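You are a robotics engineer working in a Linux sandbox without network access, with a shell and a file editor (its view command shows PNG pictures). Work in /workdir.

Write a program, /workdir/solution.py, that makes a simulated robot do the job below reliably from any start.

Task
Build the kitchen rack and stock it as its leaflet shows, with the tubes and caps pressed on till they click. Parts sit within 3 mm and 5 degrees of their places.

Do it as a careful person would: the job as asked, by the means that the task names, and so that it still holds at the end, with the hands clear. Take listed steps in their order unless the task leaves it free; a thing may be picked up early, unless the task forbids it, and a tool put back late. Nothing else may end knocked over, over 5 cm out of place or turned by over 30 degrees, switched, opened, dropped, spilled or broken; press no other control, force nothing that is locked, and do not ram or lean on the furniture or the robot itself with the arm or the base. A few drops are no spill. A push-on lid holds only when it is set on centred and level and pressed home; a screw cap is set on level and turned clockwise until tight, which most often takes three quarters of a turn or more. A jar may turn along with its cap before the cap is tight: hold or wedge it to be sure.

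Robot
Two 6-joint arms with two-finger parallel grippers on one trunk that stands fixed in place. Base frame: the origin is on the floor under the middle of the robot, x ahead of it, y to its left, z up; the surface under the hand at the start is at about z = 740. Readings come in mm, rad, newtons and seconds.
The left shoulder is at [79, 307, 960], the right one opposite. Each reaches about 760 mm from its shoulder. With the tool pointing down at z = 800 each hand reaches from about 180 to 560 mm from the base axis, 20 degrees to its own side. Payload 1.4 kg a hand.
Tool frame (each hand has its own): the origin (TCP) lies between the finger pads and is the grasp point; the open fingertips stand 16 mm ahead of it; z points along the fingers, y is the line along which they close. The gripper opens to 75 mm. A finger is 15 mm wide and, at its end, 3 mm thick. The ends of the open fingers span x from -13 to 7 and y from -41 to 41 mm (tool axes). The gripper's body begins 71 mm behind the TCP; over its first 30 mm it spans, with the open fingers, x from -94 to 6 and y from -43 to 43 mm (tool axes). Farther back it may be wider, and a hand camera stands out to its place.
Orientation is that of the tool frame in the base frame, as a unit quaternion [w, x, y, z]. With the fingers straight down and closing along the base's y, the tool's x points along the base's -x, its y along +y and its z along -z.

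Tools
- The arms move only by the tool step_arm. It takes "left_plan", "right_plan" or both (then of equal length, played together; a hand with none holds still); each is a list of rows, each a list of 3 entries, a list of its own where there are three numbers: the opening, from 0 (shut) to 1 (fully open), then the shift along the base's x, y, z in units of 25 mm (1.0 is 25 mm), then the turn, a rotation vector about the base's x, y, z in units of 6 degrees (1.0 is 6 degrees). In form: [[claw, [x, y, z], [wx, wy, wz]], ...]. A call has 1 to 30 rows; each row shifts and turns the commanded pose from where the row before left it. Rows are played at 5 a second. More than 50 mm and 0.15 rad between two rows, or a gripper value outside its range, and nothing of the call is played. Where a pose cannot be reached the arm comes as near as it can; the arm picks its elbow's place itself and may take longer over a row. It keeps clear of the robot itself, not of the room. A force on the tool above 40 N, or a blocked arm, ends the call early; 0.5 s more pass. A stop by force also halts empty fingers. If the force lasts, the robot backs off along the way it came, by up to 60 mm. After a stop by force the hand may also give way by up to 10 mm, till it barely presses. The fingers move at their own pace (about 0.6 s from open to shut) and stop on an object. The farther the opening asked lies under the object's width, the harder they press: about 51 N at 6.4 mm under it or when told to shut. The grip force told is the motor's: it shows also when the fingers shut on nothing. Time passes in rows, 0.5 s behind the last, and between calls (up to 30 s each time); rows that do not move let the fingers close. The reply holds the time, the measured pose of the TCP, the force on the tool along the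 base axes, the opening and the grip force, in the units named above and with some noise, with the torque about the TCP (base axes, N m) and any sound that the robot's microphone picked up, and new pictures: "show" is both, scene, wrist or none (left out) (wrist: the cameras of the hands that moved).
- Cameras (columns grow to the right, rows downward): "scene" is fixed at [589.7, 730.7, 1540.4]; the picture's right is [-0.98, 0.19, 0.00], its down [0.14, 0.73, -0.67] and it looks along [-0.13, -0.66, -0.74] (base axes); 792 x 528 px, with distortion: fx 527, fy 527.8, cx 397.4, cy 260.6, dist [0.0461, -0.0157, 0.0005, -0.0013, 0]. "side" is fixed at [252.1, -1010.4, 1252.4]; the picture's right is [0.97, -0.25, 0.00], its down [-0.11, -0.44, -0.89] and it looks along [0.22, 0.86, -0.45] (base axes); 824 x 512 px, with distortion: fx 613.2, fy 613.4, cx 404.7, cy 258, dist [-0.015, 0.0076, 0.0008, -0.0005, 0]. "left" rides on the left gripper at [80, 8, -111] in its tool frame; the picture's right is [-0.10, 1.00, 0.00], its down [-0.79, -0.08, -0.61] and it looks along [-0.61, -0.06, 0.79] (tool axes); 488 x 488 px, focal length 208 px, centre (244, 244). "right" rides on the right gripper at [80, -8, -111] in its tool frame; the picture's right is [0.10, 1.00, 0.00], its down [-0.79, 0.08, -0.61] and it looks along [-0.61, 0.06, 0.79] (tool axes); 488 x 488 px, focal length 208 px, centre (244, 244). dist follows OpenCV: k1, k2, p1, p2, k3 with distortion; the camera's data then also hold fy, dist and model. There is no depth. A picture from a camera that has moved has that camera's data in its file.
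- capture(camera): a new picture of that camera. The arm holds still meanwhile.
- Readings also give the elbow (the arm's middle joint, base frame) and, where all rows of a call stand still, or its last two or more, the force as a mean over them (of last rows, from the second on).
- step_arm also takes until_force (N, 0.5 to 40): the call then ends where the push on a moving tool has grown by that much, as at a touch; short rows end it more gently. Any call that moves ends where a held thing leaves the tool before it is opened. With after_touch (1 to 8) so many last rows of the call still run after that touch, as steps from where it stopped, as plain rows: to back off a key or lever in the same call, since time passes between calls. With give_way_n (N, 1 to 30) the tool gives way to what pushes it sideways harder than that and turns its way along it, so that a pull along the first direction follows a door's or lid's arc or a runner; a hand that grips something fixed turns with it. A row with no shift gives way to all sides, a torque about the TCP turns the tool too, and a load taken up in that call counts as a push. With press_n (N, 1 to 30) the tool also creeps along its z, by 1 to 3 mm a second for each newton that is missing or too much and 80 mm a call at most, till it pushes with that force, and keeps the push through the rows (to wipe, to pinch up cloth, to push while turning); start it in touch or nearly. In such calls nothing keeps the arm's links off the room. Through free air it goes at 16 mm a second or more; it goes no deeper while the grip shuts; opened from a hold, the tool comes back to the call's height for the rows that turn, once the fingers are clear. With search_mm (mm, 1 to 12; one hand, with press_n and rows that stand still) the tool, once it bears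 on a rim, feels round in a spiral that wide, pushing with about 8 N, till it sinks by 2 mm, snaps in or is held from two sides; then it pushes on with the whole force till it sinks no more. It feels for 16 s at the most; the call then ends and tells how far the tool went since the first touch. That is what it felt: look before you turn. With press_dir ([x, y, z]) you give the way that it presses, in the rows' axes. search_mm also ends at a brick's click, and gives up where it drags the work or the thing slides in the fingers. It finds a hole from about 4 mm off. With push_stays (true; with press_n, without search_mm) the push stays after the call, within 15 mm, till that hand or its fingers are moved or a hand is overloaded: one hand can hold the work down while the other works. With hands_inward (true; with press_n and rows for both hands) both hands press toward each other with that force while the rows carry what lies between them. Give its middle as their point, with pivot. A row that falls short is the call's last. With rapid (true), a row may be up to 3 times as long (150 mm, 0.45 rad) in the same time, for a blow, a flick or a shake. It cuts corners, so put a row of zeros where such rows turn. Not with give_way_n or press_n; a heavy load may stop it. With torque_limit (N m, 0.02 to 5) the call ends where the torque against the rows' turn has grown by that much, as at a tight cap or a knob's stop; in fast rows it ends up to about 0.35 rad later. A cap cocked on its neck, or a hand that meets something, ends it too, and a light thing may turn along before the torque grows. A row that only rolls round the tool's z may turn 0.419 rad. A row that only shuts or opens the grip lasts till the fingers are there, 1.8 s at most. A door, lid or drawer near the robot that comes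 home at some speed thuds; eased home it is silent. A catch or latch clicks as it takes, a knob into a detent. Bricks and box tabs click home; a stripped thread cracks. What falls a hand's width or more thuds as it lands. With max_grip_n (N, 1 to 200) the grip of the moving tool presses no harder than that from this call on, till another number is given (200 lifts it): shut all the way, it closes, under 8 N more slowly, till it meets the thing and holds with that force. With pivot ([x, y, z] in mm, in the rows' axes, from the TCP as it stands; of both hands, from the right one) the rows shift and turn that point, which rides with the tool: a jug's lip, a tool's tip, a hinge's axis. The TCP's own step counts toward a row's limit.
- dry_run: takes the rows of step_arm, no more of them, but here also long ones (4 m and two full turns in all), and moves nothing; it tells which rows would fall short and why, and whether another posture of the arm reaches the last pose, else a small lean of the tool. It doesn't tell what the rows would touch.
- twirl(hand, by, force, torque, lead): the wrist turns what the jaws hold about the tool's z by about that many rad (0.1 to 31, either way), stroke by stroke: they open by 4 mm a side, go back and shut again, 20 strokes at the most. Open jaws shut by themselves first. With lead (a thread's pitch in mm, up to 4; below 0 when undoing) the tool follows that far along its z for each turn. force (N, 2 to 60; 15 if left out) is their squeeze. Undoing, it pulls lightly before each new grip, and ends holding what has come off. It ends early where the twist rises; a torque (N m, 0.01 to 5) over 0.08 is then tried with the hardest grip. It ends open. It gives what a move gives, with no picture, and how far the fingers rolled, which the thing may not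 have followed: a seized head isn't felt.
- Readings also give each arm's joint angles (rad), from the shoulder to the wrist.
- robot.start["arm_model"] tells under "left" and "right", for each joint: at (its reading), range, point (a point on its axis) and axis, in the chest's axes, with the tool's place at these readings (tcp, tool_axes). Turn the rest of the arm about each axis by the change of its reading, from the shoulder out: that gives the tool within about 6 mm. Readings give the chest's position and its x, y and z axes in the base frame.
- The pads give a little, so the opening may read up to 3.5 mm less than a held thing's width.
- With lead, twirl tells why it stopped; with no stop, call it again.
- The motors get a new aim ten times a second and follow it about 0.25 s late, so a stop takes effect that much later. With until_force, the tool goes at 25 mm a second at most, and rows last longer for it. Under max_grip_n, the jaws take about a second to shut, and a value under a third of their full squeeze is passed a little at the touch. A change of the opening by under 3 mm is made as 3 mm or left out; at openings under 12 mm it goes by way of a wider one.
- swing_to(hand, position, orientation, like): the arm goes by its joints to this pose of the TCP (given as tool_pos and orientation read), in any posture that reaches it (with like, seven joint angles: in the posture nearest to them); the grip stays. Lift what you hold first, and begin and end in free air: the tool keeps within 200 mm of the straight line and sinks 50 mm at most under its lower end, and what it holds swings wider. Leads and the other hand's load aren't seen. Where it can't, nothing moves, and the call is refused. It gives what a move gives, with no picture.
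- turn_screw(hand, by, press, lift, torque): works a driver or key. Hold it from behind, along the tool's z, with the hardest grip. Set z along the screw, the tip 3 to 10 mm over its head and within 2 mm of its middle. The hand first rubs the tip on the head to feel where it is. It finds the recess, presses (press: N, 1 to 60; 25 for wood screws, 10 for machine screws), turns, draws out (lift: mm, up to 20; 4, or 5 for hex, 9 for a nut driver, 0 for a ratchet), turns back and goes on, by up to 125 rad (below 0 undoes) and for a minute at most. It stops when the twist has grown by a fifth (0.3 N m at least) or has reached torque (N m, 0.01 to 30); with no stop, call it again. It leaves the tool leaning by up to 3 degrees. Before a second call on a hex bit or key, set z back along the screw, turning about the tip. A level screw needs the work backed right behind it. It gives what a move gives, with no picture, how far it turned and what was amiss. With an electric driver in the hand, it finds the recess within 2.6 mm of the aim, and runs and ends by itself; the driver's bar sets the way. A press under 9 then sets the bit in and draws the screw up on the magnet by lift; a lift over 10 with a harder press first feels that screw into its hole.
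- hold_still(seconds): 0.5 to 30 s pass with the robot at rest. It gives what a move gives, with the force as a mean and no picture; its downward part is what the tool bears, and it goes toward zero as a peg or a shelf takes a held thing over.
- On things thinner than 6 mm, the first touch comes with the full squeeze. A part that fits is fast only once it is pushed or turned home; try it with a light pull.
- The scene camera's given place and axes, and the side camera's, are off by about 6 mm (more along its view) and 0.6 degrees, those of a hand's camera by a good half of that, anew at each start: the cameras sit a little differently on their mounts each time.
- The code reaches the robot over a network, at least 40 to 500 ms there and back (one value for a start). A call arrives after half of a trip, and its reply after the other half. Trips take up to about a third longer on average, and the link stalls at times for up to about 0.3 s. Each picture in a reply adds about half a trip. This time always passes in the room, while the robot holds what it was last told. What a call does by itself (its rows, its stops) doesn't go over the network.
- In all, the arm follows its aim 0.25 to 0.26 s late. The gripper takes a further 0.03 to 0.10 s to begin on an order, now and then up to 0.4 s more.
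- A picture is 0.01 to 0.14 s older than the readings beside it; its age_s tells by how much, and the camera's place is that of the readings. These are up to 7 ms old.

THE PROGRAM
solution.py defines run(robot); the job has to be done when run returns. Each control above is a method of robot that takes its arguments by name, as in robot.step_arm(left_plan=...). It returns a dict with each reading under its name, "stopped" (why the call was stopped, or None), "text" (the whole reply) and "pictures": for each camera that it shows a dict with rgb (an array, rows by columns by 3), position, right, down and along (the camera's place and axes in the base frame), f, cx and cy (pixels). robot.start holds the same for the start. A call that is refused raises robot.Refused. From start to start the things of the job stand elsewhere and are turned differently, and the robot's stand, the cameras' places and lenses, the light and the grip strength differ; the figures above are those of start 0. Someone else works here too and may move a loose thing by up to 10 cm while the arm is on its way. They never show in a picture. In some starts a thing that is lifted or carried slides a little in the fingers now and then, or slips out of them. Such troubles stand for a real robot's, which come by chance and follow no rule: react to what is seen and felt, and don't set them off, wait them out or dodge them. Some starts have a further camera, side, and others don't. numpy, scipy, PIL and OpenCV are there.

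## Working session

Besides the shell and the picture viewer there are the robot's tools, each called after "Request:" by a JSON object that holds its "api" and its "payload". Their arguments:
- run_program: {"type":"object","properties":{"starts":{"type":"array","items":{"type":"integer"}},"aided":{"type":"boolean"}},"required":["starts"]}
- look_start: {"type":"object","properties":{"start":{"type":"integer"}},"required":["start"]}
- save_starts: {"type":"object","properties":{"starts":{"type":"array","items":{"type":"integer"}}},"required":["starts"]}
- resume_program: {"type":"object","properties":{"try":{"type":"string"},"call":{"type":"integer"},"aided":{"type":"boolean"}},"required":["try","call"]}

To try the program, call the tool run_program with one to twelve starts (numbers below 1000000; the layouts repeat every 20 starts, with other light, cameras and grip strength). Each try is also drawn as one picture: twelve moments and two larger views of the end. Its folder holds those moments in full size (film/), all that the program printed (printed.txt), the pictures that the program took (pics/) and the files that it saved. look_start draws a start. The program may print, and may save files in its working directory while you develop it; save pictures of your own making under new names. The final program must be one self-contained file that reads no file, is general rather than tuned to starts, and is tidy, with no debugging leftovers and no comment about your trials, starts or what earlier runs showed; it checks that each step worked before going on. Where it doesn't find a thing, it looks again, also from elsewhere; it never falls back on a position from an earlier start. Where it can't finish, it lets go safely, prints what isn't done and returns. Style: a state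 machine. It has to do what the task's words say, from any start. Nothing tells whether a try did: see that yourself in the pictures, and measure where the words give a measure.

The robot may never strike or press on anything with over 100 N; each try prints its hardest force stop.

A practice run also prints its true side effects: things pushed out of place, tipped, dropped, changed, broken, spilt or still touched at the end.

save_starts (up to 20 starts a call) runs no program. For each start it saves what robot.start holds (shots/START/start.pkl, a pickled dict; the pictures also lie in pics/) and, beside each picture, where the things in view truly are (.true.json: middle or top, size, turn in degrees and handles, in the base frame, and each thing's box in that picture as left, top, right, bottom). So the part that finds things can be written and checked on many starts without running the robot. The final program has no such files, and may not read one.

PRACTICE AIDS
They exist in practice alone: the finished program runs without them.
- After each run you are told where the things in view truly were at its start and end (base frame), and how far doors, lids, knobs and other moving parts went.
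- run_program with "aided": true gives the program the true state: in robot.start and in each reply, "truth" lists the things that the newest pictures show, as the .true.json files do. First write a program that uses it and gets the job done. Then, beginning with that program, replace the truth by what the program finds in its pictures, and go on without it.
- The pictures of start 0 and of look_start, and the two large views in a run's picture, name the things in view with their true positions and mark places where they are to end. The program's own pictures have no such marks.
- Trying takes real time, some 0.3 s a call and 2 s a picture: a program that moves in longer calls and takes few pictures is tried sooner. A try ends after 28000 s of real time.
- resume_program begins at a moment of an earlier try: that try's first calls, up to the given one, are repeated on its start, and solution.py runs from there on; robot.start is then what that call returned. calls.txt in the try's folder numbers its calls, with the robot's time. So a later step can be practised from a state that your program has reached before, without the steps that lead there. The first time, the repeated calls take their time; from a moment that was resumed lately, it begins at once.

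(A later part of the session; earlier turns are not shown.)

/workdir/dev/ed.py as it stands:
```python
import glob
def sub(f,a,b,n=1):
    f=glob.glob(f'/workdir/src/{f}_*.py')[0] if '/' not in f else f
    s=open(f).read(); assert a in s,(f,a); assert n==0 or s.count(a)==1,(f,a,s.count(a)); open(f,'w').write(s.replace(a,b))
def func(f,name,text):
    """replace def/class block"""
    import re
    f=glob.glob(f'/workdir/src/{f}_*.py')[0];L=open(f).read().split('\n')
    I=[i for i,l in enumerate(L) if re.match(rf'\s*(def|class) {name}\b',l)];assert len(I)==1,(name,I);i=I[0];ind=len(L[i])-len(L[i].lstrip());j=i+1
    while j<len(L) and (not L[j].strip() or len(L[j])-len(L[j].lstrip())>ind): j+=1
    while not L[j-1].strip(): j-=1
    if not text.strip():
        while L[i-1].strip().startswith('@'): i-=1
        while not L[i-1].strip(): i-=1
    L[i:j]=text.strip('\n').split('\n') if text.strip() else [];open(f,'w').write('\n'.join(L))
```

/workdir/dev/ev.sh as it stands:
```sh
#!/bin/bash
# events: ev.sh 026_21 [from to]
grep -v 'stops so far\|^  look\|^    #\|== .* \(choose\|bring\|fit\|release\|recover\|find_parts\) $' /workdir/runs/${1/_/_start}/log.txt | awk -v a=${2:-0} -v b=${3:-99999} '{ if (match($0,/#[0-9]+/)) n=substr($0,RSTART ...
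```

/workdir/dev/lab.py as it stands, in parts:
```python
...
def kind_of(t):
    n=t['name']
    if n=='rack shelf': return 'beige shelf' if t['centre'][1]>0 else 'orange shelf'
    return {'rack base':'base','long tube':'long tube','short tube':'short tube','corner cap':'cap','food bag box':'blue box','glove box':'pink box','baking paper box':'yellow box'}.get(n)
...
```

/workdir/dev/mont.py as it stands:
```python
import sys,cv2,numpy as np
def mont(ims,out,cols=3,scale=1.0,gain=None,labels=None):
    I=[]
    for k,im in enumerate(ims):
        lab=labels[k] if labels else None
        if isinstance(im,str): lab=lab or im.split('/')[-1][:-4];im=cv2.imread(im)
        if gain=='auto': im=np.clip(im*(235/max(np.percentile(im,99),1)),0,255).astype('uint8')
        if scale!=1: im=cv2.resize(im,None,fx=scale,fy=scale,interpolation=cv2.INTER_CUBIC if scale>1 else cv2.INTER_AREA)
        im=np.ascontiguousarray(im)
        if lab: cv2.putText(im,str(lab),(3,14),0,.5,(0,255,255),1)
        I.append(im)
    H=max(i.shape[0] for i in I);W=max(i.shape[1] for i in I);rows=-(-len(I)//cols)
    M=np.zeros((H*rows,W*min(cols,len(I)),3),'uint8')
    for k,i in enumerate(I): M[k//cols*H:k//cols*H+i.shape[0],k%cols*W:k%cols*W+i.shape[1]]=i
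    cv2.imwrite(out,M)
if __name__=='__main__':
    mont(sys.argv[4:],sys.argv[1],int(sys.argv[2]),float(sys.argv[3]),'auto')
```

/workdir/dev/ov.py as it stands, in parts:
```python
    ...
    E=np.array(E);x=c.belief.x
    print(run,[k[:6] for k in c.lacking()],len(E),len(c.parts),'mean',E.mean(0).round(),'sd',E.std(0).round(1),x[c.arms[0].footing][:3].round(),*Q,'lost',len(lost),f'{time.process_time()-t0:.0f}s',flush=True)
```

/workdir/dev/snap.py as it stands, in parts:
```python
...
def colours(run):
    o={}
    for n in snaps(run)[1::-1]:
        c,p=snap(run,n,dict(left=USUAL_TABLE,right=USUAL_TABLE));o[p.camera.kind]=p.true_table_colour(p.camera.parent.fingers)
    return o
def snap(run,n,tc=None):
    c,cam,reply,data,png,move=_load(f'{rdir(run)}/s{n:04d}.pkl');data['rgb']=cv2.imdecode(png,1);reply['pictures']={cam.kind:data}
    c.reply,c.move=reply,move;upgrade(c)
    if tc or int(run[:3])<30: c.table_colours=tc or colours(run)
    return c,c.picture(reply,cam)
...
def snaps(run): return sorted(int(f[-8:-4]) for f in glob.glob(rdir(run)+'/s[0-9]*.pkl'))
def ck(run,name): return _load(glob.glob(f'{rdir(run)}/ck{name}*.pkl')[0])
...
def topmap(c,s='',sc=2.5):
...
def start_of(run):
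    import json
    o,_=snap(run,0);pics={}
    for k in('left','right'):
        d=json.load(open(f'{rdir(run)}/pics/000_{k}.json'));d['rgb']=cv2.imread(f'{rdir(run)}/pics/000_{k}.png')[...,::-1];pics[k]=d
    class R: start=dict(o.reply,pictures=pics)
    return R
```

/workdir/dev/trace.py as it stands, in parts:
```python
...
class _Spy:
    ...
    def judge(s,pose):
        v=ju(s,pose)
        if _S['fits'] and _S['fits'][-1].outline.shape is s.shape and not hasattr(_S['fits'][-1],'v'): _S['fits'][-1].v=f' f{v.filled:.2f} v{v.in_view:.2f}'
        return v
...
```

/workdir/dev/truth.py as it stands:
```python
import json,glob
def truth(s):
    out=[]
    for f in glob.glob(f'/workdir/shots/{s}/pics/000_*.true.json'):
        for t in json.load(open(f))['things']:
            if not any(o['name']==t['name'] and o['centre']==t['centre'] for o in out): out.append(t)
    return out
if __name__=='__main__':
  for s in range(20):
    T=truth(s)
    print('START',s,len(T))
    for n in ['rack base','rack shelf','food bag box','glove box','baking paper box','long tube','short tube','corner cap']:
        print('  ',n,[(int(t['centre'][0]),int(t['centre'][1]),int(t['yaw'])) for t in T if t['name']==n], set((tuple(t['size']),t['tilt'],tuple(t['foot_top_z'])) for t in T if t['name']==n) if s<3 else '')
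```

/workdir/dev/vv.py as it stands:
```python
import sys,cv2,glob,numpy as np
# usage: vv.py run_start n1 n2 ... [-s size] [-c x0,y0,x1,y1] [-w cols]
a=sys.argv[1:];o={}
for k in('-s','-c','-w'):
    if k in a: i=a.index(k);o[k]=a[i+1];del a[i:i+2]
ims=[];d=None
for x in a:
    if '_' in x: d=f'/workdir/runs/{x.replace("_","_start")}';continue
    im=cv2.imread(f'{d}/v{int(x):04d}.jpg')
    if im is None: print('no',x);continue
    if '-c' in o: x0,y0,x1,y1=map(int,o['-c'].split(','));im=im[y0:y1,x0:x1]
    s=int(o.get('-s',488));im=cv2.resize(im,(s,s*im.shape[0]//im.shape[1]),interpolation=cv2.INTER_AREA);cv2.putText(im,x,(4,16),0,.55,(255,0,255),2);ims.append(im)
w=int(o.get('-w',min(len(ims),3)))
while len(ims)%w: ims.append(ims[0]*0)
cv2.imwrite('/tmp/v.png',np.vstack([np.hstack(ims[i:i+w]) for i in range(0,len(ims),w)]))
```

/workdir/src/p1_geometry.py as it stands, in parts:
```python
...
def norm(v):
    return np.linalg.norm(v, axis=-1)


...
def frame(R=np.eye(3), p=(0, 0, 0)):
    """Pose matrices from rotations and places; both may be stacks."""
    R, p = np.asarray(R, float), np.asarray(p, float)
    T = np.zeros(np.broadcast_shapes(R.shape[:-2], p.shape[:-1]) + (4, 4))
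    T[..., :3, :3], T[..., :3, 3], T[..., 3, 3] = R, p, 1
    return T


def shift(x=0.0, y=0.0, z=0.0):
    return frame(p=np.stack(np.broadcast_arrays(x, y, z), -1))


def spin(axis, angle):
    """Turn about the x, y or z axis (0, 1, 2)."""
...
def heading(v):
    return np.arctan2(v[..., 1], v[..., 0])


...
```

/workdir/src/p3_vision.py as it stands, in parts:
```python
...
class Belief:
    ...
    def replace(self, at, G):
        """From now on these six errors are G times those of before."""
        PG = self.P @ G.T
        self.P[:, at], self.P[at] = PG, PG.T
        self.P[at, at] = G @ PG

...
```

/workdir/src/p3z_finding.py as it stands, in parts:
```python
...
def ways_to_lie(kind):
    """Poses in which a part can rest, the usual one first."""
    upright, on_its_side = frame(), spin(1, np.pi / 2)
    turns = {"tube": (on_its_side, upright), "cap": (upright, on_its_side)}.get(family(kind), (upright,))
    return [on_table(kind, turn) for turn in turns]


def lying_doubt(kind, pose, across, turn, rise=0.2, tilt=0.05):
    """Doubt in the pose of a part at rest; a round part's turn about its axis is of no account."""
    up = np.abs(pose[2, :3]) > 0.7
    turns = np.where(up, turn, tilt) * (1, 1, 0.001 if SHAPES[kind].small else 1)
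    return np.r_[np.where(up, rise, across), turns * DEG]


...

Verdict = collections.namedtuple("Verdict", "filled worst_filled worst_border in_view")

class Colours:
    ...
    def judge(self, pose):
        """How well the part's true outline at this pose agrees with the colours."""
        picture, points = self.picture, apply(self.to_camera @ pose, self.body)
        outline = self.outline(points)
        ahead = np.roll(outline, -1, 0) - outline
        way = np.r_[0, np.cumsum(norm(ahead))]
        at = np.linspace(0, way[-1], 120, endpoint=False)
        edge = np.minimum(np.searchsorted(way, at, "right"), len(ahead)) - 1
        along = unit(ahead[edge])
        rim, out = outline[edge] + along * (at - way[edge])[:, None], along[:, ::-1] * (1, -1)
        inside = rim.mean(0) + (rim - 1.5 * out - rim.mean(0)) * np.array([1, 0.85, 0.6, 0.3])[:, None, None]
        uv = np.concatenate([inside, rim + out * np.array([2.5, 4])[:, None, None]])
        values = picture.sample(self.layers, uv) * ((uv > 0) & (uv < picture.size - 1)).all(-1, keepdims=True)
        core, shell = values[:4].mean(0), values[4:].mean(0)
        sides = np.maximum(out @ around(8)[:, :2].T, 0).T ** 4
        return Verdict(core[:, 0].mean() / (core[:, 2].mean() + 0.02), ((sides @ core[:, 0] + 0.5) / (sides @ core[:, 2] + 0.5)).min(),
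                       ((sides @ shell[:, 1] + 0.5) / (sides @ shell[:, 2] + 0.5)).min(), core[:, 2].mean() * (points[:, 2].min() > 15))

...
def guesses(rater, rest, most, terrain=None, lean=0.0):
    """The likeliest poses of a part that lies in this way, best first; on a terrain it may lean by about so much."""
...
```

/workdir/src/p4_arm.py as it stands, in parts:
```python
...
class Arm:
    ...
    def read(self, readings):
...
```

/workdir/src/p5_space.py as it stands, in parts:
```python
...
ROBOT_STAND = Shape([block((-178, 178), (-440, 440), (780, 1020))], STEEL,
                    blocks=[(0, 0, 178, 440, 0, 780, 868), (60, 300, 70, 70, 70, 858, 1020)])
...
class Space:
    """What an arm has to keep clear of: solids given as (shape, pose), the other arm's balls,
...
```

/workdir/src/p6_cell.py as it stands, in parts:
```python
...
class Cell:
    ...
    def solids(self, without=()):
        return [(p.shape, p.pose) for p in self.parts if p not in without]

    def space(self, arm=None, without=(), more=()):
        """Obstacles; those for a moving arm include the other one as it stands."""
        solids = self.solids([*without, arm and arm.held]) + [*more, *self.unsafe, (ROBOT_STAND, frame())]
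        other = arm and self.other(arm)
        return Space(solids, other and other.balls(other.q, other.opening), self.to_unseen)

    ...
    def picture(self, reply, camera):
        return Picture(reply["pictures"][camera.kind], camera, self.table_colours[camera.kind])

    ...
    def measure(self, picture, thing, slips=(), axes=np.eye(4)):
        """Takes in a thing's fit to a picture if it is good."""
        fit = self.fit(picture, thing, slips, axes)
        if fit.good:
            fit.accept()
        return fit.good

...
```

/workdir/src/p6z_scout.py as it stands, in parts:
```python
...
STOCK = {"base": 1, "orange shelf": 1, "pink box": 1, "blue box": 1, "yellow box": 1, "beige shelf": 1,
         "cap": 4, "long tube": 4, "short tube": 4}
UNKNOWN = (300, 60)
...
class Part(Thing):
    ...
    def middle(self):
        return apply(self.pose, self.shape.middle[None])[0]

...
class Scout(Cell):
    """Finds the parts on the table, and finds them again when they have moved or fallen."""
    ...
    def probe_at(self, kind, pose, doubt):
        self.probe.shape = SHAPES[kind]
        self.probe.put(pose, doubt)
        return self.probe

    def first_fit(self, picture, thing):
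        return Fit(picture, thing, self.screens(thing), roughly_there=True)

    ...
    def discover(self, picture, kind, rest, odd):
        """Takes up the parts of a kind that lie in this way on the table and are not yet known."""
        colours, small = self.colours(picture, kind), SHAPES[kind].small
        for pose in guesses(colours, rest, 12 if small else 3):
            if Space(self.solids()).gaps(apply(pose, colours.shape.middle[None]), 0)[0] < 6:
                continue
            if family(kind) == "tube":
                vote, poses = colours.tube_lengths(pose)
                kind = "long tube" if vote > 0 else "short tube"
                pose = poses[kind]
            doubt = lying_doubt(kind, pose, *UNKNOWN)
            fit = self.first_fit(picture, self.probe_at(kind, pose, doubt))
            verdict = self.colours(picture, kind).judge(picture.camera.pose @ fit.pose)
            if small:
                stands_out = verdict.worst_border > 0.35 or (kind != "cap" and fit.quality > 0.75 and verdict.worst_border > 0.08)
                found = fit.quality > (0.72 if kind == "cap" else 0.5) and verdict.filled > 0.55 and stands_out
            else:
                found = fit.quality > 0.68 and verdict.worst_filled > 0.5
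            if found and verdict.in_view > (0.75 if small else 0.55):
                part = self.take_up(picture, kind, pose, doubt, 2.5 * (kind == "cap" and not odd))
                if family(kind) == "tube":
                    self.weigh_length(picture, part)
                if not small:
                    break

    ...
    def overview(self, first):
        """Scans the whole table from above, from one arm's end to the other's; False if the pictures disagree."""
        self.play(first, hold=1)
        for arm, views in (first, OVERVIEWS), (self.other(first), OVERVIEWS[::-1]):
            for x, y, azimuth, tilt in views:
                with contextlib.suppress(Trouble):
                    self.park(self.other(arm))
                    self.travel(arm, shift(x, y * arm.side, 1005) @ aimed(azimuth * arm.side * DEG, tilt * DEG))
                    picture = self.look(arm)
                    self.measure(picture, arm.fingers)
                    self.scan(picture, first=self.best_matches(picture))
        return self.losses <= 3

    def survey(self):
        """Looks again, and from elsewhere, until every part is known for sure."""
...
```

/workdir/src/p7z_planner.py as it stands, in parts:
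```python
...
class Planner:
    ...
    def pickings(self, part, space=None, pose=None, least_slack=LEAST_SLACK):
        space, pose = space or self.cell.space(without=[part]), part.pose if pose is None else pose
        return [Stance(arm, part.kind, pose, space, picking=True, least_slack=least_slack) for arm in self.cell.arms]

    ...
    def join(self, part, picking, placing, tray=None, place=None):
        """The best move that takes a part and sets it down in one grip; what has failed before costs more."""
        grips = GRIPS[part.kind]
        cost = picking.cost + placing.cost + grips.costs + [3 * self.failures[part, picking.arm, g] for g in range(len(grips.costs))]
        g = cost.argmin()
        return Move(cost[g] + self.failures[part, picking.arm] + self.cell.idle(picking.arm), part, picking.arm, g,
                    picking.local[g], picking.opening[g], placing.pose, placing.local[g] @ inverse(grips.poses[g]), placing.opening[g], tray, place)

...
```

```bash
cd /workdir/dev; export OMP_NUM_THREADS=1; ls ../runs/036_start90/s00[0-3]*.pkl | head; python3 vv.py 036_90 $(ls ../runs/036_start90/v00[0-3]*.jpg | head -4 | sed 's/.*v0*\([0-9]\+\).jpg/\1/') -s 488 -w 2
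```

```text
../runs/036_start90/s0000.pkl
../runs/036_start90/s0004.pkl
../runs/036_start90/s0006.pkl
../runs/036_start90/s0008.pkl
../runs/036_start90/s0010.pkl
../runs/036_start90/s0013.pkl
../runs/036_start90/s0015.pkl
../runs/036_start90/s0017.pkl
../runs/036_start90/s0019.pkl
../runs/036_start90/s0022.pkl
```

```bash
cd /workdir/dev; export OMP_NUM_THREADS=1; python3 vv.py 036_90 4 6 8 10 -s 488 -w 2
```

```text
(no output)
```

View /tmp/v.png

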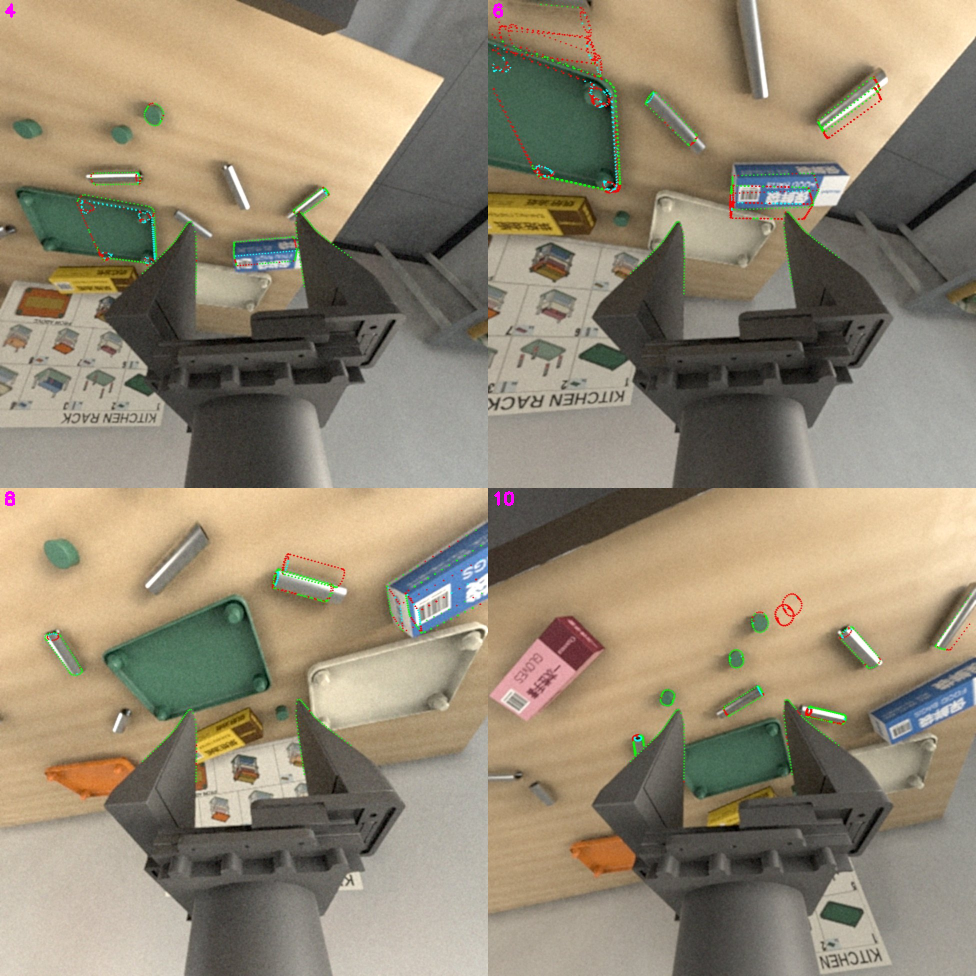

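```bash
cd /workdir/dev; export OMP_NUM_THREADS=1; python3 - <<'E'
from ed import *
sub('p3z','"filled worst_filled worst_border in_view"','"filled worst_filled worst_border spill in_view"')
sub('p3z','''        return Verdict(core[:, 0].mean() / (core[:, 2].mean() + 0.02), ((sides @ core[:, 0] + 0.5) / (sides @ core[:, 2] + 0.5)).min(),
                       ((sides @ shell[:, 1] + 0.5) / (sides @ shell[:, 2] + 0.5)).min(), core[:, 2].mean() * (points[:, 2].min() > 15))''',
'''        within, beside = (sides @ core + 0.5).T, (sides @ shell + 0.5).T
        return Verdict(core[:, 0].mean() / (core[:, 2].mean() + 0.02), (within[0] / within[2]).min(), (beside[1] / beside[2]).min(),
                       ((beside[3] - 0.5) / beside[2]).max(), core[:, 2].mean() * (points[:, 2].min() > 15))''')
E
cat core.py | head -20; cat > sp.py <<'E'
from snap import *
from lab import truth,kind_of
for run in sys.argv[1:]:
    N=snaps(run)[1:9]
    for n in N[:1]+N[1:2]+N[4:5]:
        c=Scout(start_of(run));o,p=snap(run,n)
        for a in c.arms: a.read(o.reply)
        a=c.arms[p.camera.kind=='right'];p=c.picture(o.reply,a.camera);c.measure(p,a.fingers)
        T=[t for m in N for t in snap(run,m)[0].reply['truth'] if kind_of(t)]
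        for kind in list(STOCK)[:6]:
            col=c.colours(p,kind)
            for i,pose in enumerate(guesses(col,ways_to_lie(kind)[0],3)):
                fit=c.first_fit(p,c.probe_at(kind,pose,lying_doubt(kind,pose,*UNKNOWN)));P=p.camera.pose@fit.pose;v=col.judge(P)
                if fit.quality>0.68 and v.worst_filled>.5 and v.in_view>.55:
                    t=[t for t in T if kind_of(t)==kind][0]
                    yaw=t.get('turn',t.get('yaw',0)) if 0 else 0
                    print(run,n,kind.replace(' ','_'),i,'d %.0f'%norm((np.array(t['centre'])-P[:3,3])[:2]),'q %.2f n %.0f wf %.2f wb %.2f spill %.2f iv %.2f'%(fit.quality,fit.count,v.worst_filled,v.worst_border,v.spill,v.in_view),flush=True)
E
R=$(ls -d ../runs/03[1-6]_start* | sed 's/.*runs\///;s/start//' | grep -v '^03[34]'); A=$(echo $R | tr ' ' '\n' | awk 'NR%2'); B=$(echo $R | tr ' ' '\n' | awk 'NR%2==0'); (timeout 560 python3 sp.py $A > /tmp/spa.txt 2>&1 &  timeout 560 python3 sp.py $B > /tmp/spb.txt 2>&1; wait); cat /tmp/sp?.txt | wc -l; cat /tmp/sp?.txt | sort -k16,16 -n -r | head -24; grep 036_90 /tmp/sp?.txt
```

```text
import glob
for _f in sorted(glob.glob('/workdir/src/p*.py')):
    exec(compile(open(_f).read(),_f,'exec'),globals())
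import pickle,sys
sys.path.insert(0,'/workdir/dev')
from mont import mont
np.set_printoptions(precision=2,suppress=True,linewidth=170)
def bright(rgb): return np.clip((rgb[...,::-1]/max(np.percentile(rgb,99),1))**.8*240,0,255).astype('uint8')
def draw(pic,fits,sc=3,crop=True,pad=12):
    im=cv2.resize(bright(pic.rgb),None,fx=sc,fy=sc,interpolation=cv2.INTER_CUBIC);U=[]
    for F in fits:
        if not len(F.outline.points): continue
        uv=F.outline.pixels(F.pose);U.append(uv);met=getattr(F,'met',np.zeros(len(uv)))
        if len(met)!=len(uv): met=np.zeros(len(uv))
        for u,b,m in zip(uv,F.outline.border,met): cv2.circle(im,tuple(np.int32(((u+.5)*sc-.5)*16)),15,((0,255,0) if b else (255,255,0)) if m>.4 else (0,0,255),-1,cv2.LINE_AA,4)
    if crop and U:
        U=np.vstack(U);a=np.int32(np.maximum(U.min(0)-pad,0)*sc);b=np.int32((U.max(0)+pad)*sc);im=im[a[1]:b[1],a[0]:b[0]]
    return np.ascontiguousarray(im)
298
036_90 4 base 1 d 112 q 0.68 n 119 wf 0.81 wb 0.07 spill 0.82 iv 0.99
032_68 13 orange_shelf 1 d 29 q 0.72 n 80 wf 0.93 wb 0.06 spill 0.80 iv 0.71
035_85 4 yellow_box 0 d 53 q 0.69 n 40 wf 0.73 wb 0.11 spill 0.74 iv 0.62
032_61 4 blue_box 0 d 38 q 0.86 n 65 wf 0.73 wb 0.06 spill 0.69 iv 0.93
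036_89 6 yellow_box 1 d 69 q 0.76 n 55 wf 0.74 wb 0.14 spill 0.66 iv 0.71
036_81 6 yellow_box 0 d 31 q 0.81 n 81 wf 0.69 wb 0.20 spill 0.64 iv 1.00
036_81 4 blue_box 0 d 36 q 0.83 n 65 wf 0.71 wb 0.06 spill 0.64 iv 0.93
031_65 13 pink_box 1 d 60 q 0.72 n 57 wf 0.84 wb 0.06 spill 0.64 iv 0.88
032_72 6 beige_shelf 0 d 3 q 0.85 n 112 wf 0.92 wb 0.30 spill 0.63 iv 0.94
031_59 4 blue_box 1 d 31 q 0.69 n 62 wf 0.63 wb 0.03 spill 0.63 iv 0.91
036_93 4 yellow_box 1 d 23 q 0.77 n 59 wf 0.60 wb 0.14 spill 0.62 iv 0.93
035_96 13 pink_box 2 d 19 q 0.83 n 84 wf 0.64 wb 0.04 spill 0.62 iv 1.00
035_85 13 pink_box 1 d 56 q 0.76 n 55 wf 0.79 wb 0.07 spill 0.62 iv 0.86
032_68 4 yellow_box 2 d 52 q 0.80 n 50 wf 0.61 wb 0.09 spill 0.62 iv 0.86
031_59 4 yellow_box 1 d 26 q 0.81 n 44 wf 0.75 wb 0.10 spill 0.61 iv 0.75
031_49 6 yellow_box 1 d 52 q 0.72 n 60 wf 0.74 wb 0.13 spill 0.59 iv 0.80
032_64 13 orange_shelf 0 d 55 q 0.81 n 104 wf 0.78 wb 0.21 spill 0.58 iv 0.83
031_53 4 yellow_box 1 d 13 q 0.71 n 63 wf 0.52 wb 0.14 spill 0.57 iv 0.97
036_84 13 orange_shelf 0 d 46 q 0.84 n 109 wf 0.78 wb 0.23 spill 0.56 iv 0.87
031_62 4 beige_shelf 0 d 25 q 0.77 n 67 wf 0.95 wb 0.17 spill 0.55 iv 0.76
036_81 6 yellow_box 1 d 60 q 0.75 n 54 wf 0.52 wb 0.09 spill 0.51 iv 0.75
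036_81 4 beige_shelf 0 d 26 q 0.74 n 120 wf 0.87 wb 0.58 spill 0.50 iv 0.96
032_70 6 yellow_box 1 d 65 q 0.74 n 54 wf 0.76 wb 0.13 spill 0.47 iv 0.73
032_68 6 yellow_box 1 d 46 q 0.74 n 48 wf 0.84 wb 0.19 spill 0.47 iv 0.56
/tmp/spb.txt:036_90 4 base 1 d 112 q 0.68 n 119 wf 0.81 wb 0.07 spill 0.82 iv 0.99
/tmp/spb.txt:036_90 4 blue_box 0 d 61 q 0.85 n 65 wf 0.58 wb 0.51 spill 0.01 iv 0.88
/tmp/spb.txt:036_90 6 blue_box 0 d 36 q 0.88 n 88 wf 0.65 wb 0.26 spill 0.04 iv 1.00
/tmp/spb.txt:036_90 6 yellow_box 0 d 25 q 0.82 n 59 wf 0.64 wb 0.37 spill 0.06 iv 0.81
/tmp/spb.txt:036_90 6 yellow_box 1 d 58 q 0.72 n 49 wf 0.78 wb 0.13 spill 0.45 iv 0.57
/tmp/spb.txt:036_90 13 base 0 d 9 q 0.88 n 106 wf 0.83 wb 0.91 spill 0.06 iv 0.73
/tmp/spb.txt:036_90 13 pink_box 0 d 13 q 0.91 n 89 wf 0.68 wb 0.82 spill 0.03 iv 1.00
/tmp/spb.txt:036_90 13 pink_box 1 d 14 q 0.92 n 89 wf 0.68 wb 0.82 spill 0.03 iv 1.00
```

```bash
cd /workdir/dev; cat /tmp/sp?.txt | python3 -c "
import sys,collections,numpy as np
R=[l.split() for l in sys.stdin]
G=collections.defaultdict(list)
for r in R: G[tuple(r[:3])].append(r)
H=collections.defaultdict(list)
for k,v in G.items():
    b=min(v,key=lambda r:float(r[15]));H[k[2]].append(float(b[15]))
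    if float(v[0][15])>.3: print(*k,' | '.join(' '.join(r[3:]) for r in v))
for k,v in H.items(): print(k,len(v),np.histogram(v,[0,.1,.2,.3,.4,.5,.6,1])[0])
" | cut -c1-220
```

```text
031_62 4 beige_shelf 0 d 25 q 0.77 n 67 wf 0.95 wb 0.17 spill 0.55 iv 0.76
031_62 6 beige_shelf 0 d 23 q 0.85 n 126 wf 0.90 wb 0.52 spill 0.35 iv 0.95
032_61 4 blue_box 0 d 38 q 0.86 n 65 wf 0.73 wb 0.06 spill 0.69 iv 0.93
032_64 13 orange_shelf 0 d 55 q 0.81 n 104 wf 0.78 wb 0.21 spill 0.58 iv 0.83
032_68 6 beige_shelf 0 d 6 q 0.87 n 113 wf 0.88 wb 0.60 spill 0.37 iv 0.95
032_72 6 beige_shelf 0 d 3 q 0.85 n 112 wf 0.92 wb 0.30 spill 0.63 iv 0.94
036_81 4 blue_box 0 d 36 q 0.83 n 65 wf 0.71 wb 0.06 spill 0.64 iv 0.93
036_81 4 beige_shelf 0 d 26 q 0.74 n 120 wf 0.87 wb 0.58 spill 0.50 iv 0.96
036_81 6 yellow_box 0 d 31 q 0.81 n 81 wf 0.69 wb 0.20 spill 0.64 iv 1.00 | 1 d 60 q 0.75 n 54 wf 0.52 wb 0.09 spill 0.51 iv 0.75
036_84 13 orange_shelf 0 d 46 q 0.84 n 109 wf 0.78 wb 0.23 spill 0.56 iv 0.87
036_92 6 beige_shelf 0 d 3 q 0.85 n 114 wf 0.86 wb 0.56 spill 0.43 iv 0.93
031_60 4 beige_shelf 0 d 19 q 0.84 n 95 wf 0.83 wb 0.45 spill 0.31 iv 0.60
035_85 4 yellow_box 0 d 53 q 0.69 n 40 wf 0.73 wb 0.11 spill 0.74 iv 0.62
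035_96 13 pink_box 2 d 19 q 0.83 n 84 wf 0.64 wb 0.04 spill 0.62 iv 1.00
036_82 4 beige_shelf 0 d 27 q 0.82 n 69 wf 0.93 wb 0.15 spill 0.45 iv 0.65
036_82 6 beige_shelf 0 d 21 q 0.81 n 126 wf 0.93 wb 0.48 spill 0.38 iv 0.95
036_90 4 base 1 d 112 q 0.68 n 119 wf 0.81 wb 0.07 spill 0.82 iv 0.99
base 49 [47  1  0  0  0  0  1]
blue_box 69 [67  0  0  0  0  0  2]
yellow_box 43 [38  2  1  0  0  1  1]
beige_shelf 52 [30 11  2  4  2  2  1]
orange_shelf 17 [15  0  0  0  0  2  0]
pink_box 32 [30  0  1  0  0  0  1]
```

```bash
cd /workdir/dev; export OMP_NUM_THREADS=1; python3 - <<'E'
from ed import *
sub('p6z','found = fit.quality > 0.68 and verdict.worst_filled > 0.5','found = fit.quality > 0.68 and verdict.worst_filled > 0.5 and verdict.spill < (0.8 if odd else 0.4)')
sub('p6z','''        return self.losses <= 3
''','''        if self.losses > 3 or sum(p.sure for p in self.parts) < 14:
            return False
        self.survey()
        return self.losses <= 6
''')
E
sed -i "s/'lost',len(lost),/'lost',len(lost),'sure',sum(p.sure for p in c.parts),/" ov.py
R=$(ls -d ../runs/03[1-6]_start* | sed 's/.*runs\///;s/start//' | grep -v '^03[34]'); A=$(echo $R | tr ' ' '\n' | awk 'NR%2'); B=$(echo $R | tr ' ' '\n' | awk 'NR%2==0'); (timeout 570 python3 ov.py $A > /tmp/spa.txt 2>&1 &  timeout 570 python3 ov.py $B > /tmp/spb.txt 2>&1; wait); cat /tmp/sp?.txt | cut -c1-170
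```

```text
031_49 ['long t'] 15 17 mean [-5.  2.] sd [1.6 2.6] [-0. -0.  3.] 0 6 5 9 10 7 1 5 lost 0 sure 16 13s
031_57 ['long t'] 16 18 mean [ 1. -2.] sd [1.7 2.5] [-0.  2.  2.] 0 5 5 11 9 5 1 6 lost 0 sure 16 14s
031_59 ['orange', 'long t'] 15 18 mean [-5.  3.] sd [3.6 2. ] [-6.  3.  0.] 0 7 4 13 8 5 1 3 lost 0 sure 16 14s
031_62 ['orange', 'short '] 16 18 mean [-15.  -0.] sd [1.  2.2] [-1.  1.  3.] 0 5 6 10 11 9 2 6 lost 0 sure 16 15s
032_61 ['long t', 'short '] 16 18 mean [  5. -11.] sd [6.7 4. ] [5. 2. 3.] 0 6 4 11 10 5 2 4 lost 1 sure 16 15s
032_64 ['pink b'] 16 18 mean [ 4. -1.] sd [1.3 1.8] [-1.  4.  1.] 0 2 5 7 11 6 4 9 lost 0 sure 17 18s
032_68 ['short '] 16 18 mean [-1. -1.] sd [2.2 2.4] [2. 1. 1.] 0 8 7 13 7 6 4 6 lost 0 sure 17 14s
032_70 ['long t'] 16 19 mean [  8. -13.] sd [6.9 4.1] [ 9. -2.  4.] 0 4 4 12 9 6 2 4 lost 0 sure 17 15s
032_72 ['orange', 'beige '] 14 16 mean [0. 1.] sd [1.4 2.2] [-1.  3.  3.] 0 5 6 7 10 7 4 7 lost 0 sure 16 16s
032_75 ['orange', 'long t'] 16 18 mean [ 4. -7.] sd [3.6 2. ] [ 5. -0.  2.] 0 3 5 9 10 9 4 6 lost 0 sure 16 14s
035_83 ['short '] 16 18 mean [ 1. -5.] sd [1.8 3.5] [-1.  2.  4.] 0 5 7 11 7 6 4 4 lost 0 sure 17 15s
035_86 ['orange', 'long t'] 15 17 mean [7. 3.] sd [4.8 2.9] [-5.  5.  1.] 0 6 5 9 9 8 2 5 lost 0 sure 16 15s
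036_116 ['pink b'] 15 18 mean [-1. -6.] sd [4.1 3.3] [3. 2. 3.] 0 3 5 11 8 5 3 6 lost 0 sure 17 14s
036_81 ['short '] 16 19 mean [ 5. -7.] sd [4.4 3. ] [7. 4. 3.] 0 2 3 11 10 5 3 4 lost 0 sure 17 15s
036_84 ['pink b'] 16 19 mean [ 4. -1.] sd [2.4 2.2] [-1.  5.  1.] 0 2 4 7 11 7 5 9 lost 0 sure 18 15s
036_89 ['long t'] 16 18 mean [-5.  2.] sd [1.5 2.3] [-0. -0.  3.] 0 6 5 9 9 7 1 5 lost 0 sure 16 13s
036_92 ['orange', 'beige '] 15 17 mean [-1.  2.] sd [1.8 2.5] [-1.  3.  2.] 0 3 4 8 11 7 4 6 lost 0 sure 16 15s
036_97 ['long t'] 16 19 mean [ 1. -2.] sd [2.1 2.9] [-0.  3.  3.] 0 5 5 12 8 5 1 5 lost 0 sure 16 15s
031_53 ['long t', 'short '] 16 19 mean [-6.  7.] sd [4.1 3.4] [-5.  5.  2.] 0 5 8 11 10 8 5 4 lost 0 sure 16 14s
031_58 [] 16 18 mean [ 2. -1.] sd [2.  1.8] [2. 1. 1.] 0 3 6 9 10 9 8 9 lost 0 sure 18 14s
031_60 ['long t', 'short '] 16 19 mean [2. 5.] sd [1.3 2.4] [0. 3. 2.] 0 3 4 8 9 11 6 8 lost 0 sure 15 15s
031_65 ['orange', 'blue b'] 16 18 mean [ 5. -4.] sd [2.9 2.1] [2. 1. 3.] 0 5 3 13 10 7 2 5 lost 0 sure 16 13s
032_63 ['short '] 16 18 mean [ 1. -1.] sd [1.6 4.2] [-1.  2.  3.] 0 5 7 11 7 8 4 4 lost 0 sure 17 15s
032_67 ['long t'] 16 19 mean [ 0. -4.] sd [2.3 3.2] [1. 1. 1.] 0 3 5 10 11 6 3 7 lost 0 sure 17 15s
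032_69 ['long t'] 16 18 mean [-5.  2.] sd [1.6 2.3] [-0. -1.  3.] 0 6 5 7 9 7 1 5 lost 0 sure 16 13s
032_71 ['orange', 'long t'] 15 17 mean [4. 0.] sd [3.4 2.5] [-4.  6.  3.] 0 5 6 9 11 9 2 4 lost 1 sure 16 15s
032_74 ['beige '] 15 17 mean [3. 7.] sd [4.7 4.2] [-0. -2.  3.] 0 4 3 9 9 10 6 8 lost 0 sure 17 17s
032_76 ['pink b'] 15 17 mean [-1. -5.] sd [3.9 3.3] [4. 2. 3.] 0 3 5 11 8 5 2 5 lost 0 sure 17 14s
035_85 ['blue b'] 16 18 mean [ 3. -4.] sd [2.9 2.5] [2. 1. 4.] 0 5 3 12 10 7 3 4 lost 0 sure 17 13s
035_96 ['pink b', 'short '] 15 17 mean [-2. -6.] sd [4.3 3.3] [3. 1. 3.] 0 3 5 11 6 3 1 4 lost 0 sure 15 14s
036_80 ['short '] 16 18 mean [2. 5.] sd [1.4 2.8] [1. 3. 3.] 0 3 4 9 10 10 6 8 lost 0 sure 17 15s
036_82 ['orange', 'beige ', 'short '] 15 18 mean [-15.   1.] sd [1.4 1.8] [-0.  1.  3.] 0 4 5 10 11 8 2 6 lost 0 sure 16 16s
036_87 ['long t'] 16 18 mean [ 1. -4.] sd [1.9 3.2] [0. 2. 2.] 0 4 4 10 11 5 2 6 lost 0 sure 17 14s
036_90 [] 16 18 mean [ 6. -9.] sd [3.1 2.9] [14. -1.  3.] 0 3 6 9 8 6 5 5 lost 0 sure 18 16s
036_93 ['long t', 'short '] 16 18 mean [-6.  7.] sd [3.5 3.1] [-4.  4.  1.] 0 6 8 11 10 8 3 3 lost 0 sure 16 14s
036_98 [] 16 18 mean [ 3. -1.] sd [2. 2.] [2. 2. 1.] 0 3 6 10 10 9 8 9 lost 0 sure 18 15s
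```

```bash
cd /workdir/dev; export OMP_NUM_THREADS=1; ./ev.sh 036_81 380 520 40 | cut -c1-200; ls ../runs/036_start81/ck04* ../runs/036_start81/*.png
```

```text
#387 short tube right cost -1 from [349 -149 751] to [273 36 895] beige shelf grip 15 open 40/40 sl 58 98
 ?? #398 stopped in row 13 (right hand): the held thing left the tool; the commanded pose is now the measured one
 !! #398 stopped in row 13 (right hand): the held thing left the tool; the commanded pose is now the measured one thud
bring: the short tube slipped out
#418 short tube right cost -0 from [414 -327 750] to [274 151 895] beige shelf grip 15 open 40/40 sl 82 58
choose: not found: short tube
choose: no way to bring a short tube
choose: no way to bring a short tube
choose: no way to bring a short tube
choose: no way to bring a short tube
choose: no way to bring a short tube
choose: no way to bring a short tube
choose: no way to bring a short tube
#489 give_up 
Not done: 1 x short tube, 1 x pink box, 1 x orange shelf, 4 x cap, 1 x yellow box
END t 867 calls 492 cpu 99
../runs/036_start81/ck0402_find_parts.pkl
../runs/036_start81/ck0418_choose.pkl
../runs/036_start81/ck0418_take.pkl
../runs/036_start81/ck0429_bring.pkl
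../runs/036_start81/ck0439_fit.pkl
../runs/036_start81/ck0453_release.pkl
../runs/036_start81/ck0456_choose.pkl
../runs/036_start81/ck0456_recover.pkl
../runs/036_start81/ck0458_find_parts.pkl
../runs/036_start81/ck0462_choose.pkl
../runs/036_start81/ck0462_recover.pkl
../runs/036_start81/ck0464_find_parts.pkl
../runs/036_start81/ck0466_choose.pkl
../runs/036_start81/ck0466_recover.pkl
../runs/036_start81/ck0468_find_parts.pkl
../runs/036_start81/ck0470_choose.pkl
../runs/036_start81/ck0470_recover.pkl
../runs/036_start81/ck0472_find_parts.pkl
../runs/036_start81/ck0476_choose.pkl
../runs/036_start81/ck0476_recover.pkl
../runs/036_start81/ck0478_find_parts.pkl
../runs/036_start81/ck0481_choose.pkl
../runs/036_start81/ck0481_recover.pkl
../runs/036_start81/ck0483_find_parts.pkl
../runs/036_start81/ck0485_choose.pkl
../runs/036_start81/ck0485_recover.pkl
../runs/036_start81/ck0487_find_parts.pkl
../runs/036_start81/ck0489_choose.pkl
../runs/036_start81/film.png
```

```bash
cd /workdir/dev; export OMP_NUM_THREADS=1; ls ../runs/036_start81/s04[5-9]*.pkl | tr '\n' ' ' | sed 's/\.\.\/runs\/036_start81\///g'; python3 - <<'E'
from snap import *
job,state,n=ck('036_81','0466_choose');c=job.cell
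for p in c.parts: print(p.kind,p.middle.round(),np.round(p.pose[:3,2],2),p.parent and p.parent.kind,p.sure,p.raised if p.parent is None else '')
cv2.imwrite('/tmp/m.png',topmap(c,sc=1.6))
E
python3 vv.py 036_81 458 462 466 470 -s 450 -w 2
```

```text
s0456.pkl s0462.pkl s0466.pkl s0470.pkl s0476.pkl s0481.pkl s0485.pkl s0489.pkl blue box [373.  93. 772.] [ 0. -0.  1.] base True 
cap [394. 246. 750.] [-0.  0.  1.] None True False
cap [386. 429. 750.] [ 0. -0.  1.] None True False
cap [393. 302. 750.] [ 0. -0.  1.] None True False
long tube [469.  35. 804.] [ 0.01 -0.    1.  ] base True 
long tube [470. 149. 804.] [-0.  0. -1.] base True 
long tube [275.  37. 804.] [-0.    0.01 -1.  ] base True 
long tube [276. 150. 804.] [-0. -0. -1.] base True 
yellow box [588. 168. 760.] [-0.  0.  1.] None True False
beige shelf [372.  92. 858.] [-0.  0.  1.] base True 
base [372.  93. 759.] [ 0. -0.  1.] None True False
pink box [ 480. -172.  758.] [-0. -0.  1.] None True False
cap [385. -33. 750.] [-0. -0.  1.] None True False
short tube [468.  35. 897.] [ 0.   -0.01  1.  ] beige shelf True 
short tube [469. 148. 897.] [ 0.    0.01 -1.  ] beige shelf True 
short tube [275. 150. 896.] [ 0. -0. -1.] beige shelf True 
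orange shelf [ 682. -251.  762.] [-0.  0.  1.] None True False
short tube [235.  27. 753.] [-0.25  0.94  0.22] None True False
no 458[ WARN:0@0.013] global loadsave.cpp:275 findDecoder imread_('/workdir/runs/036_start81/v0458.jpg'): can't open/read file: check file path/integrity
```

View /tmp/v.png

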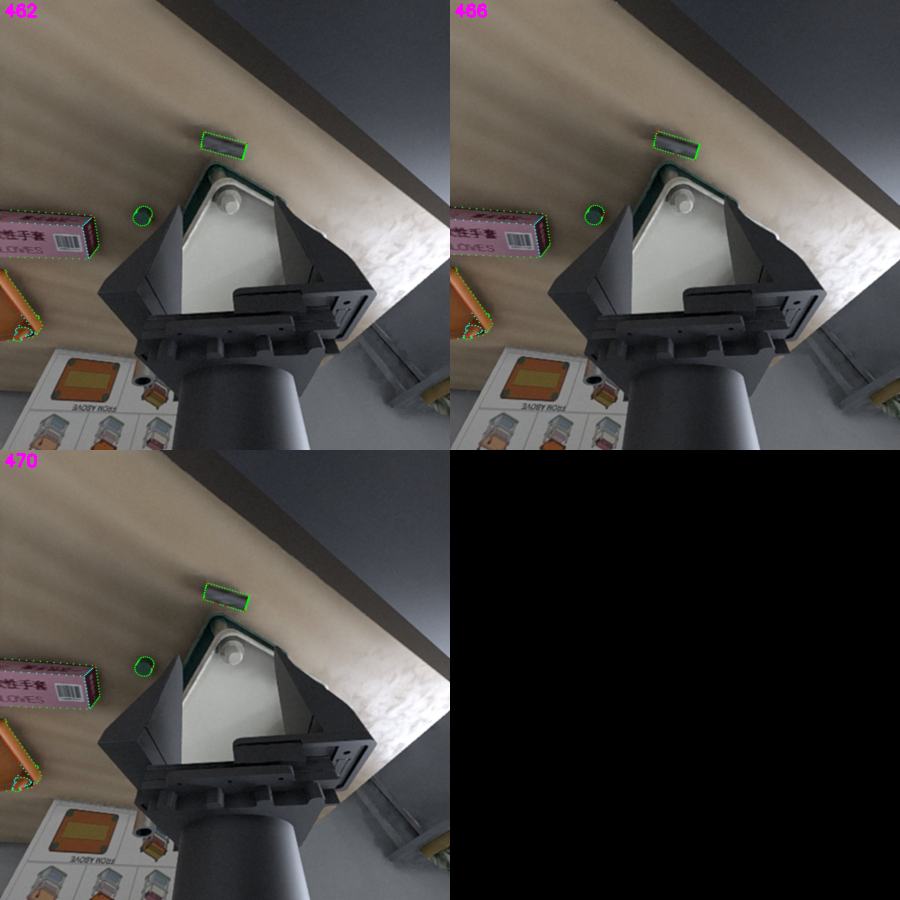

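```bash
cd /workdir/dev; export OMP_NUM_THREADS=1; cat sim2.py | head -60; python3 - <<'E'
from snap import *
job,state,n=ck('036_81','0466_choose');c=job.cell;pl=job.plan
t=c.parts[-1];a=heading(t.pose[:3,2])
flat=shift(*t.middle[:2])@spin(2,a)@ways_to_lie('short tube')[0]
print(flat.round(2))
for name,pose in ('est',t.pose),('flat',flat):
  for sn,sp in ('all',c.space(without=[t])),('nostand',Space(c.solids([t]))),('standonly',Space([(ROBOT_STAND,frame())])),('none',Space([])):
    print(name,sn,[np.round(s.cost[np.argsort(s.cost)[:3]],1).tolist()+np.argsort(s.cost)[:3].tolist() for s in pl.pickings(t,sp,pose)])
E
```

```text
from sim0 import *
from snap import topmap
def settle(c,p,at,rng):
    T=Terrain(c.solids([p]),p.shape,at);sp=Space(c.solids([p]))
    if p.kind=='cap': R=[frame(),spin(1,np.pi/2),spin(1,np.pi)][rng.choice(3,p=[.3,.55,.15])]
    elif p.shape.small: R=[frame(),spin(1,np.pi/2)][int(rng.random()<.8)]
    else: R=frame()
    R=spin(2,rng.uniform(0,6.3))@R;mid=p.shape.middle
    n=3000;s=np.linspace(0,1,n)[:,None]
    x=rng.normal(size=(n,4))*(8,8,.35,.35*(not p.shape.small))*s*(1 if abs(R[2,2])<.5 or not p.shape.small else np.array([1,1,0,0]))
    P=shift(at[0]+x[:,0],at[1]+x[:,1],0)@frame(R[:3,:3])
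    ax=R[:3,2] if p.shape.small else R[:3,0];a=heading(ax)
    P=shift(at[0]+x[:,0],at[1]+x[:,1],0)@spin(2,a)@spin(1,x[:,2])@spin(0,x[:,3])@spin(2,-a)@R@shift(*-mid)
    P=T.lower(P);h=apply(P,mid[None])[:,0,2]+.05*norm(x[:,:2])+1e3*(clearance(sp,p.shape,P)<(-1 if p.shape.small else -4));return P[h.argmin()]
def sim(s,seed):
    c=world(s);P=Planner(c);t=time.time();out=[f'{s}/{seed}:'];rng=np.random.default_rng(seed);n=0;when=set(rng.integers(0,22,3));bad=0
    while P.next_step() and n<60:
        m=P.next_move();n+=1
        if m is None:
            out.append('NONE:'+P.next_step()[0]);bad+=1
            if bad>2: break
            continue
        if isinstance(m,Tow):
            H=m.part.pose@m.hook;out.append(f'TOW{m.part.kind[:2]}{m.arm.name[0].upper()}(t{np.degrees(np.arccos(-H[2,2])):.0f} sl{m.arm.joints(H)[1]:.0f} l{norm(m.way):.0f})');m.part.local=m.swept[-1];P.note_failure(m);continue
        if n-1 in when:
            p=m.part;g=m.goal[:3,3];u=rng.choice([rng.uniform(0,.2),rng.uniform(.2,1),rng.uniform(.8,1)]);at=p.place*(1-u)+g*u+rng.normal(size=3)*15
            at[0]=max(at[0],190+p.shape.radius)
            p.local=settle(c,p,at,rng);out.append(f'*{p.kind[:2]}{p.middle.round()}t{np.degrees(np.arccos(p.pose[2,2])):.0f}');P.note_failure(m);continue
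        if m.tray is None: m.part.local=m.rest;out.append(f'>{m.part.kind[:2]}{m.arm.name[0].upper()}{m.cost:.0f}')
        else: m.part.local=shift(*m.place);m.part.parent=m.tray;out.append('.')
    ok=not P.next_step()
    if not ok: cv2.imwrite(f'/tmp/sim{s:02d}_{seed}.png',topmap(c,f'{s}/{seed}'));pickle.dump([(p.kind,p.pose,p.parent and p.parent.kind) for p in c.parts],open(f'/tmp/sim{s:02d}_{seed}.pkl','wb'))
    print(' '.join(out).replace('. ','.').replace('  ',' '),'OK' if ok else 'FAILED',f'{time.time()-t:.0f}s',flush=True)
    return c,P
if __name__=='__main__':
  seed=int(sys.argv[1])
  for s in map(int,sys.argv[2:]): sim(s,seed+s)
[[ -0.    -0.97  -0.25 235.06]
 [  0.    -0.25   0.97  27.48]
 [ -1.     0.     0.   750.9 ]
 [  0.     0.     0.     1.  ]]
est all [[inf, inf, inf, 0, 1, 2], [inf, inf, inf, 0, 1, 2]]
est nostand [[inf, inf, inf, 0, 1, 2], [inf, inf, inf, 0, 1, 2]]
est standonly [[5.8, 5.9, 7.9, 13, 6, 12], [2.0, 2.0, 2.3, 6, 7, 13]]
est none [[0.0, 0.2, 0.2, 19, 16, 18], [0.0, 0.5, 2.0, 13, 12, 6]]
flat all [[inf, inf, inf, 0, 1, 2], [inf, inf, inf, 0, 1, 2]]
flat nostand [[inf, inf, inf, 0, 1, 2], [11.7, inf, inf, 18, 0, 2]]
flat standonly [[4.6, 4.7, 4.7, 0, 1, 3], [0.6, 1.6, 2.0, 18, 17, 15]]
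flat none [[0.1, 0.1, 0.1, 18, 17, 15], [0.0, 0.0, 0.0, 14, 17, 15]]
```

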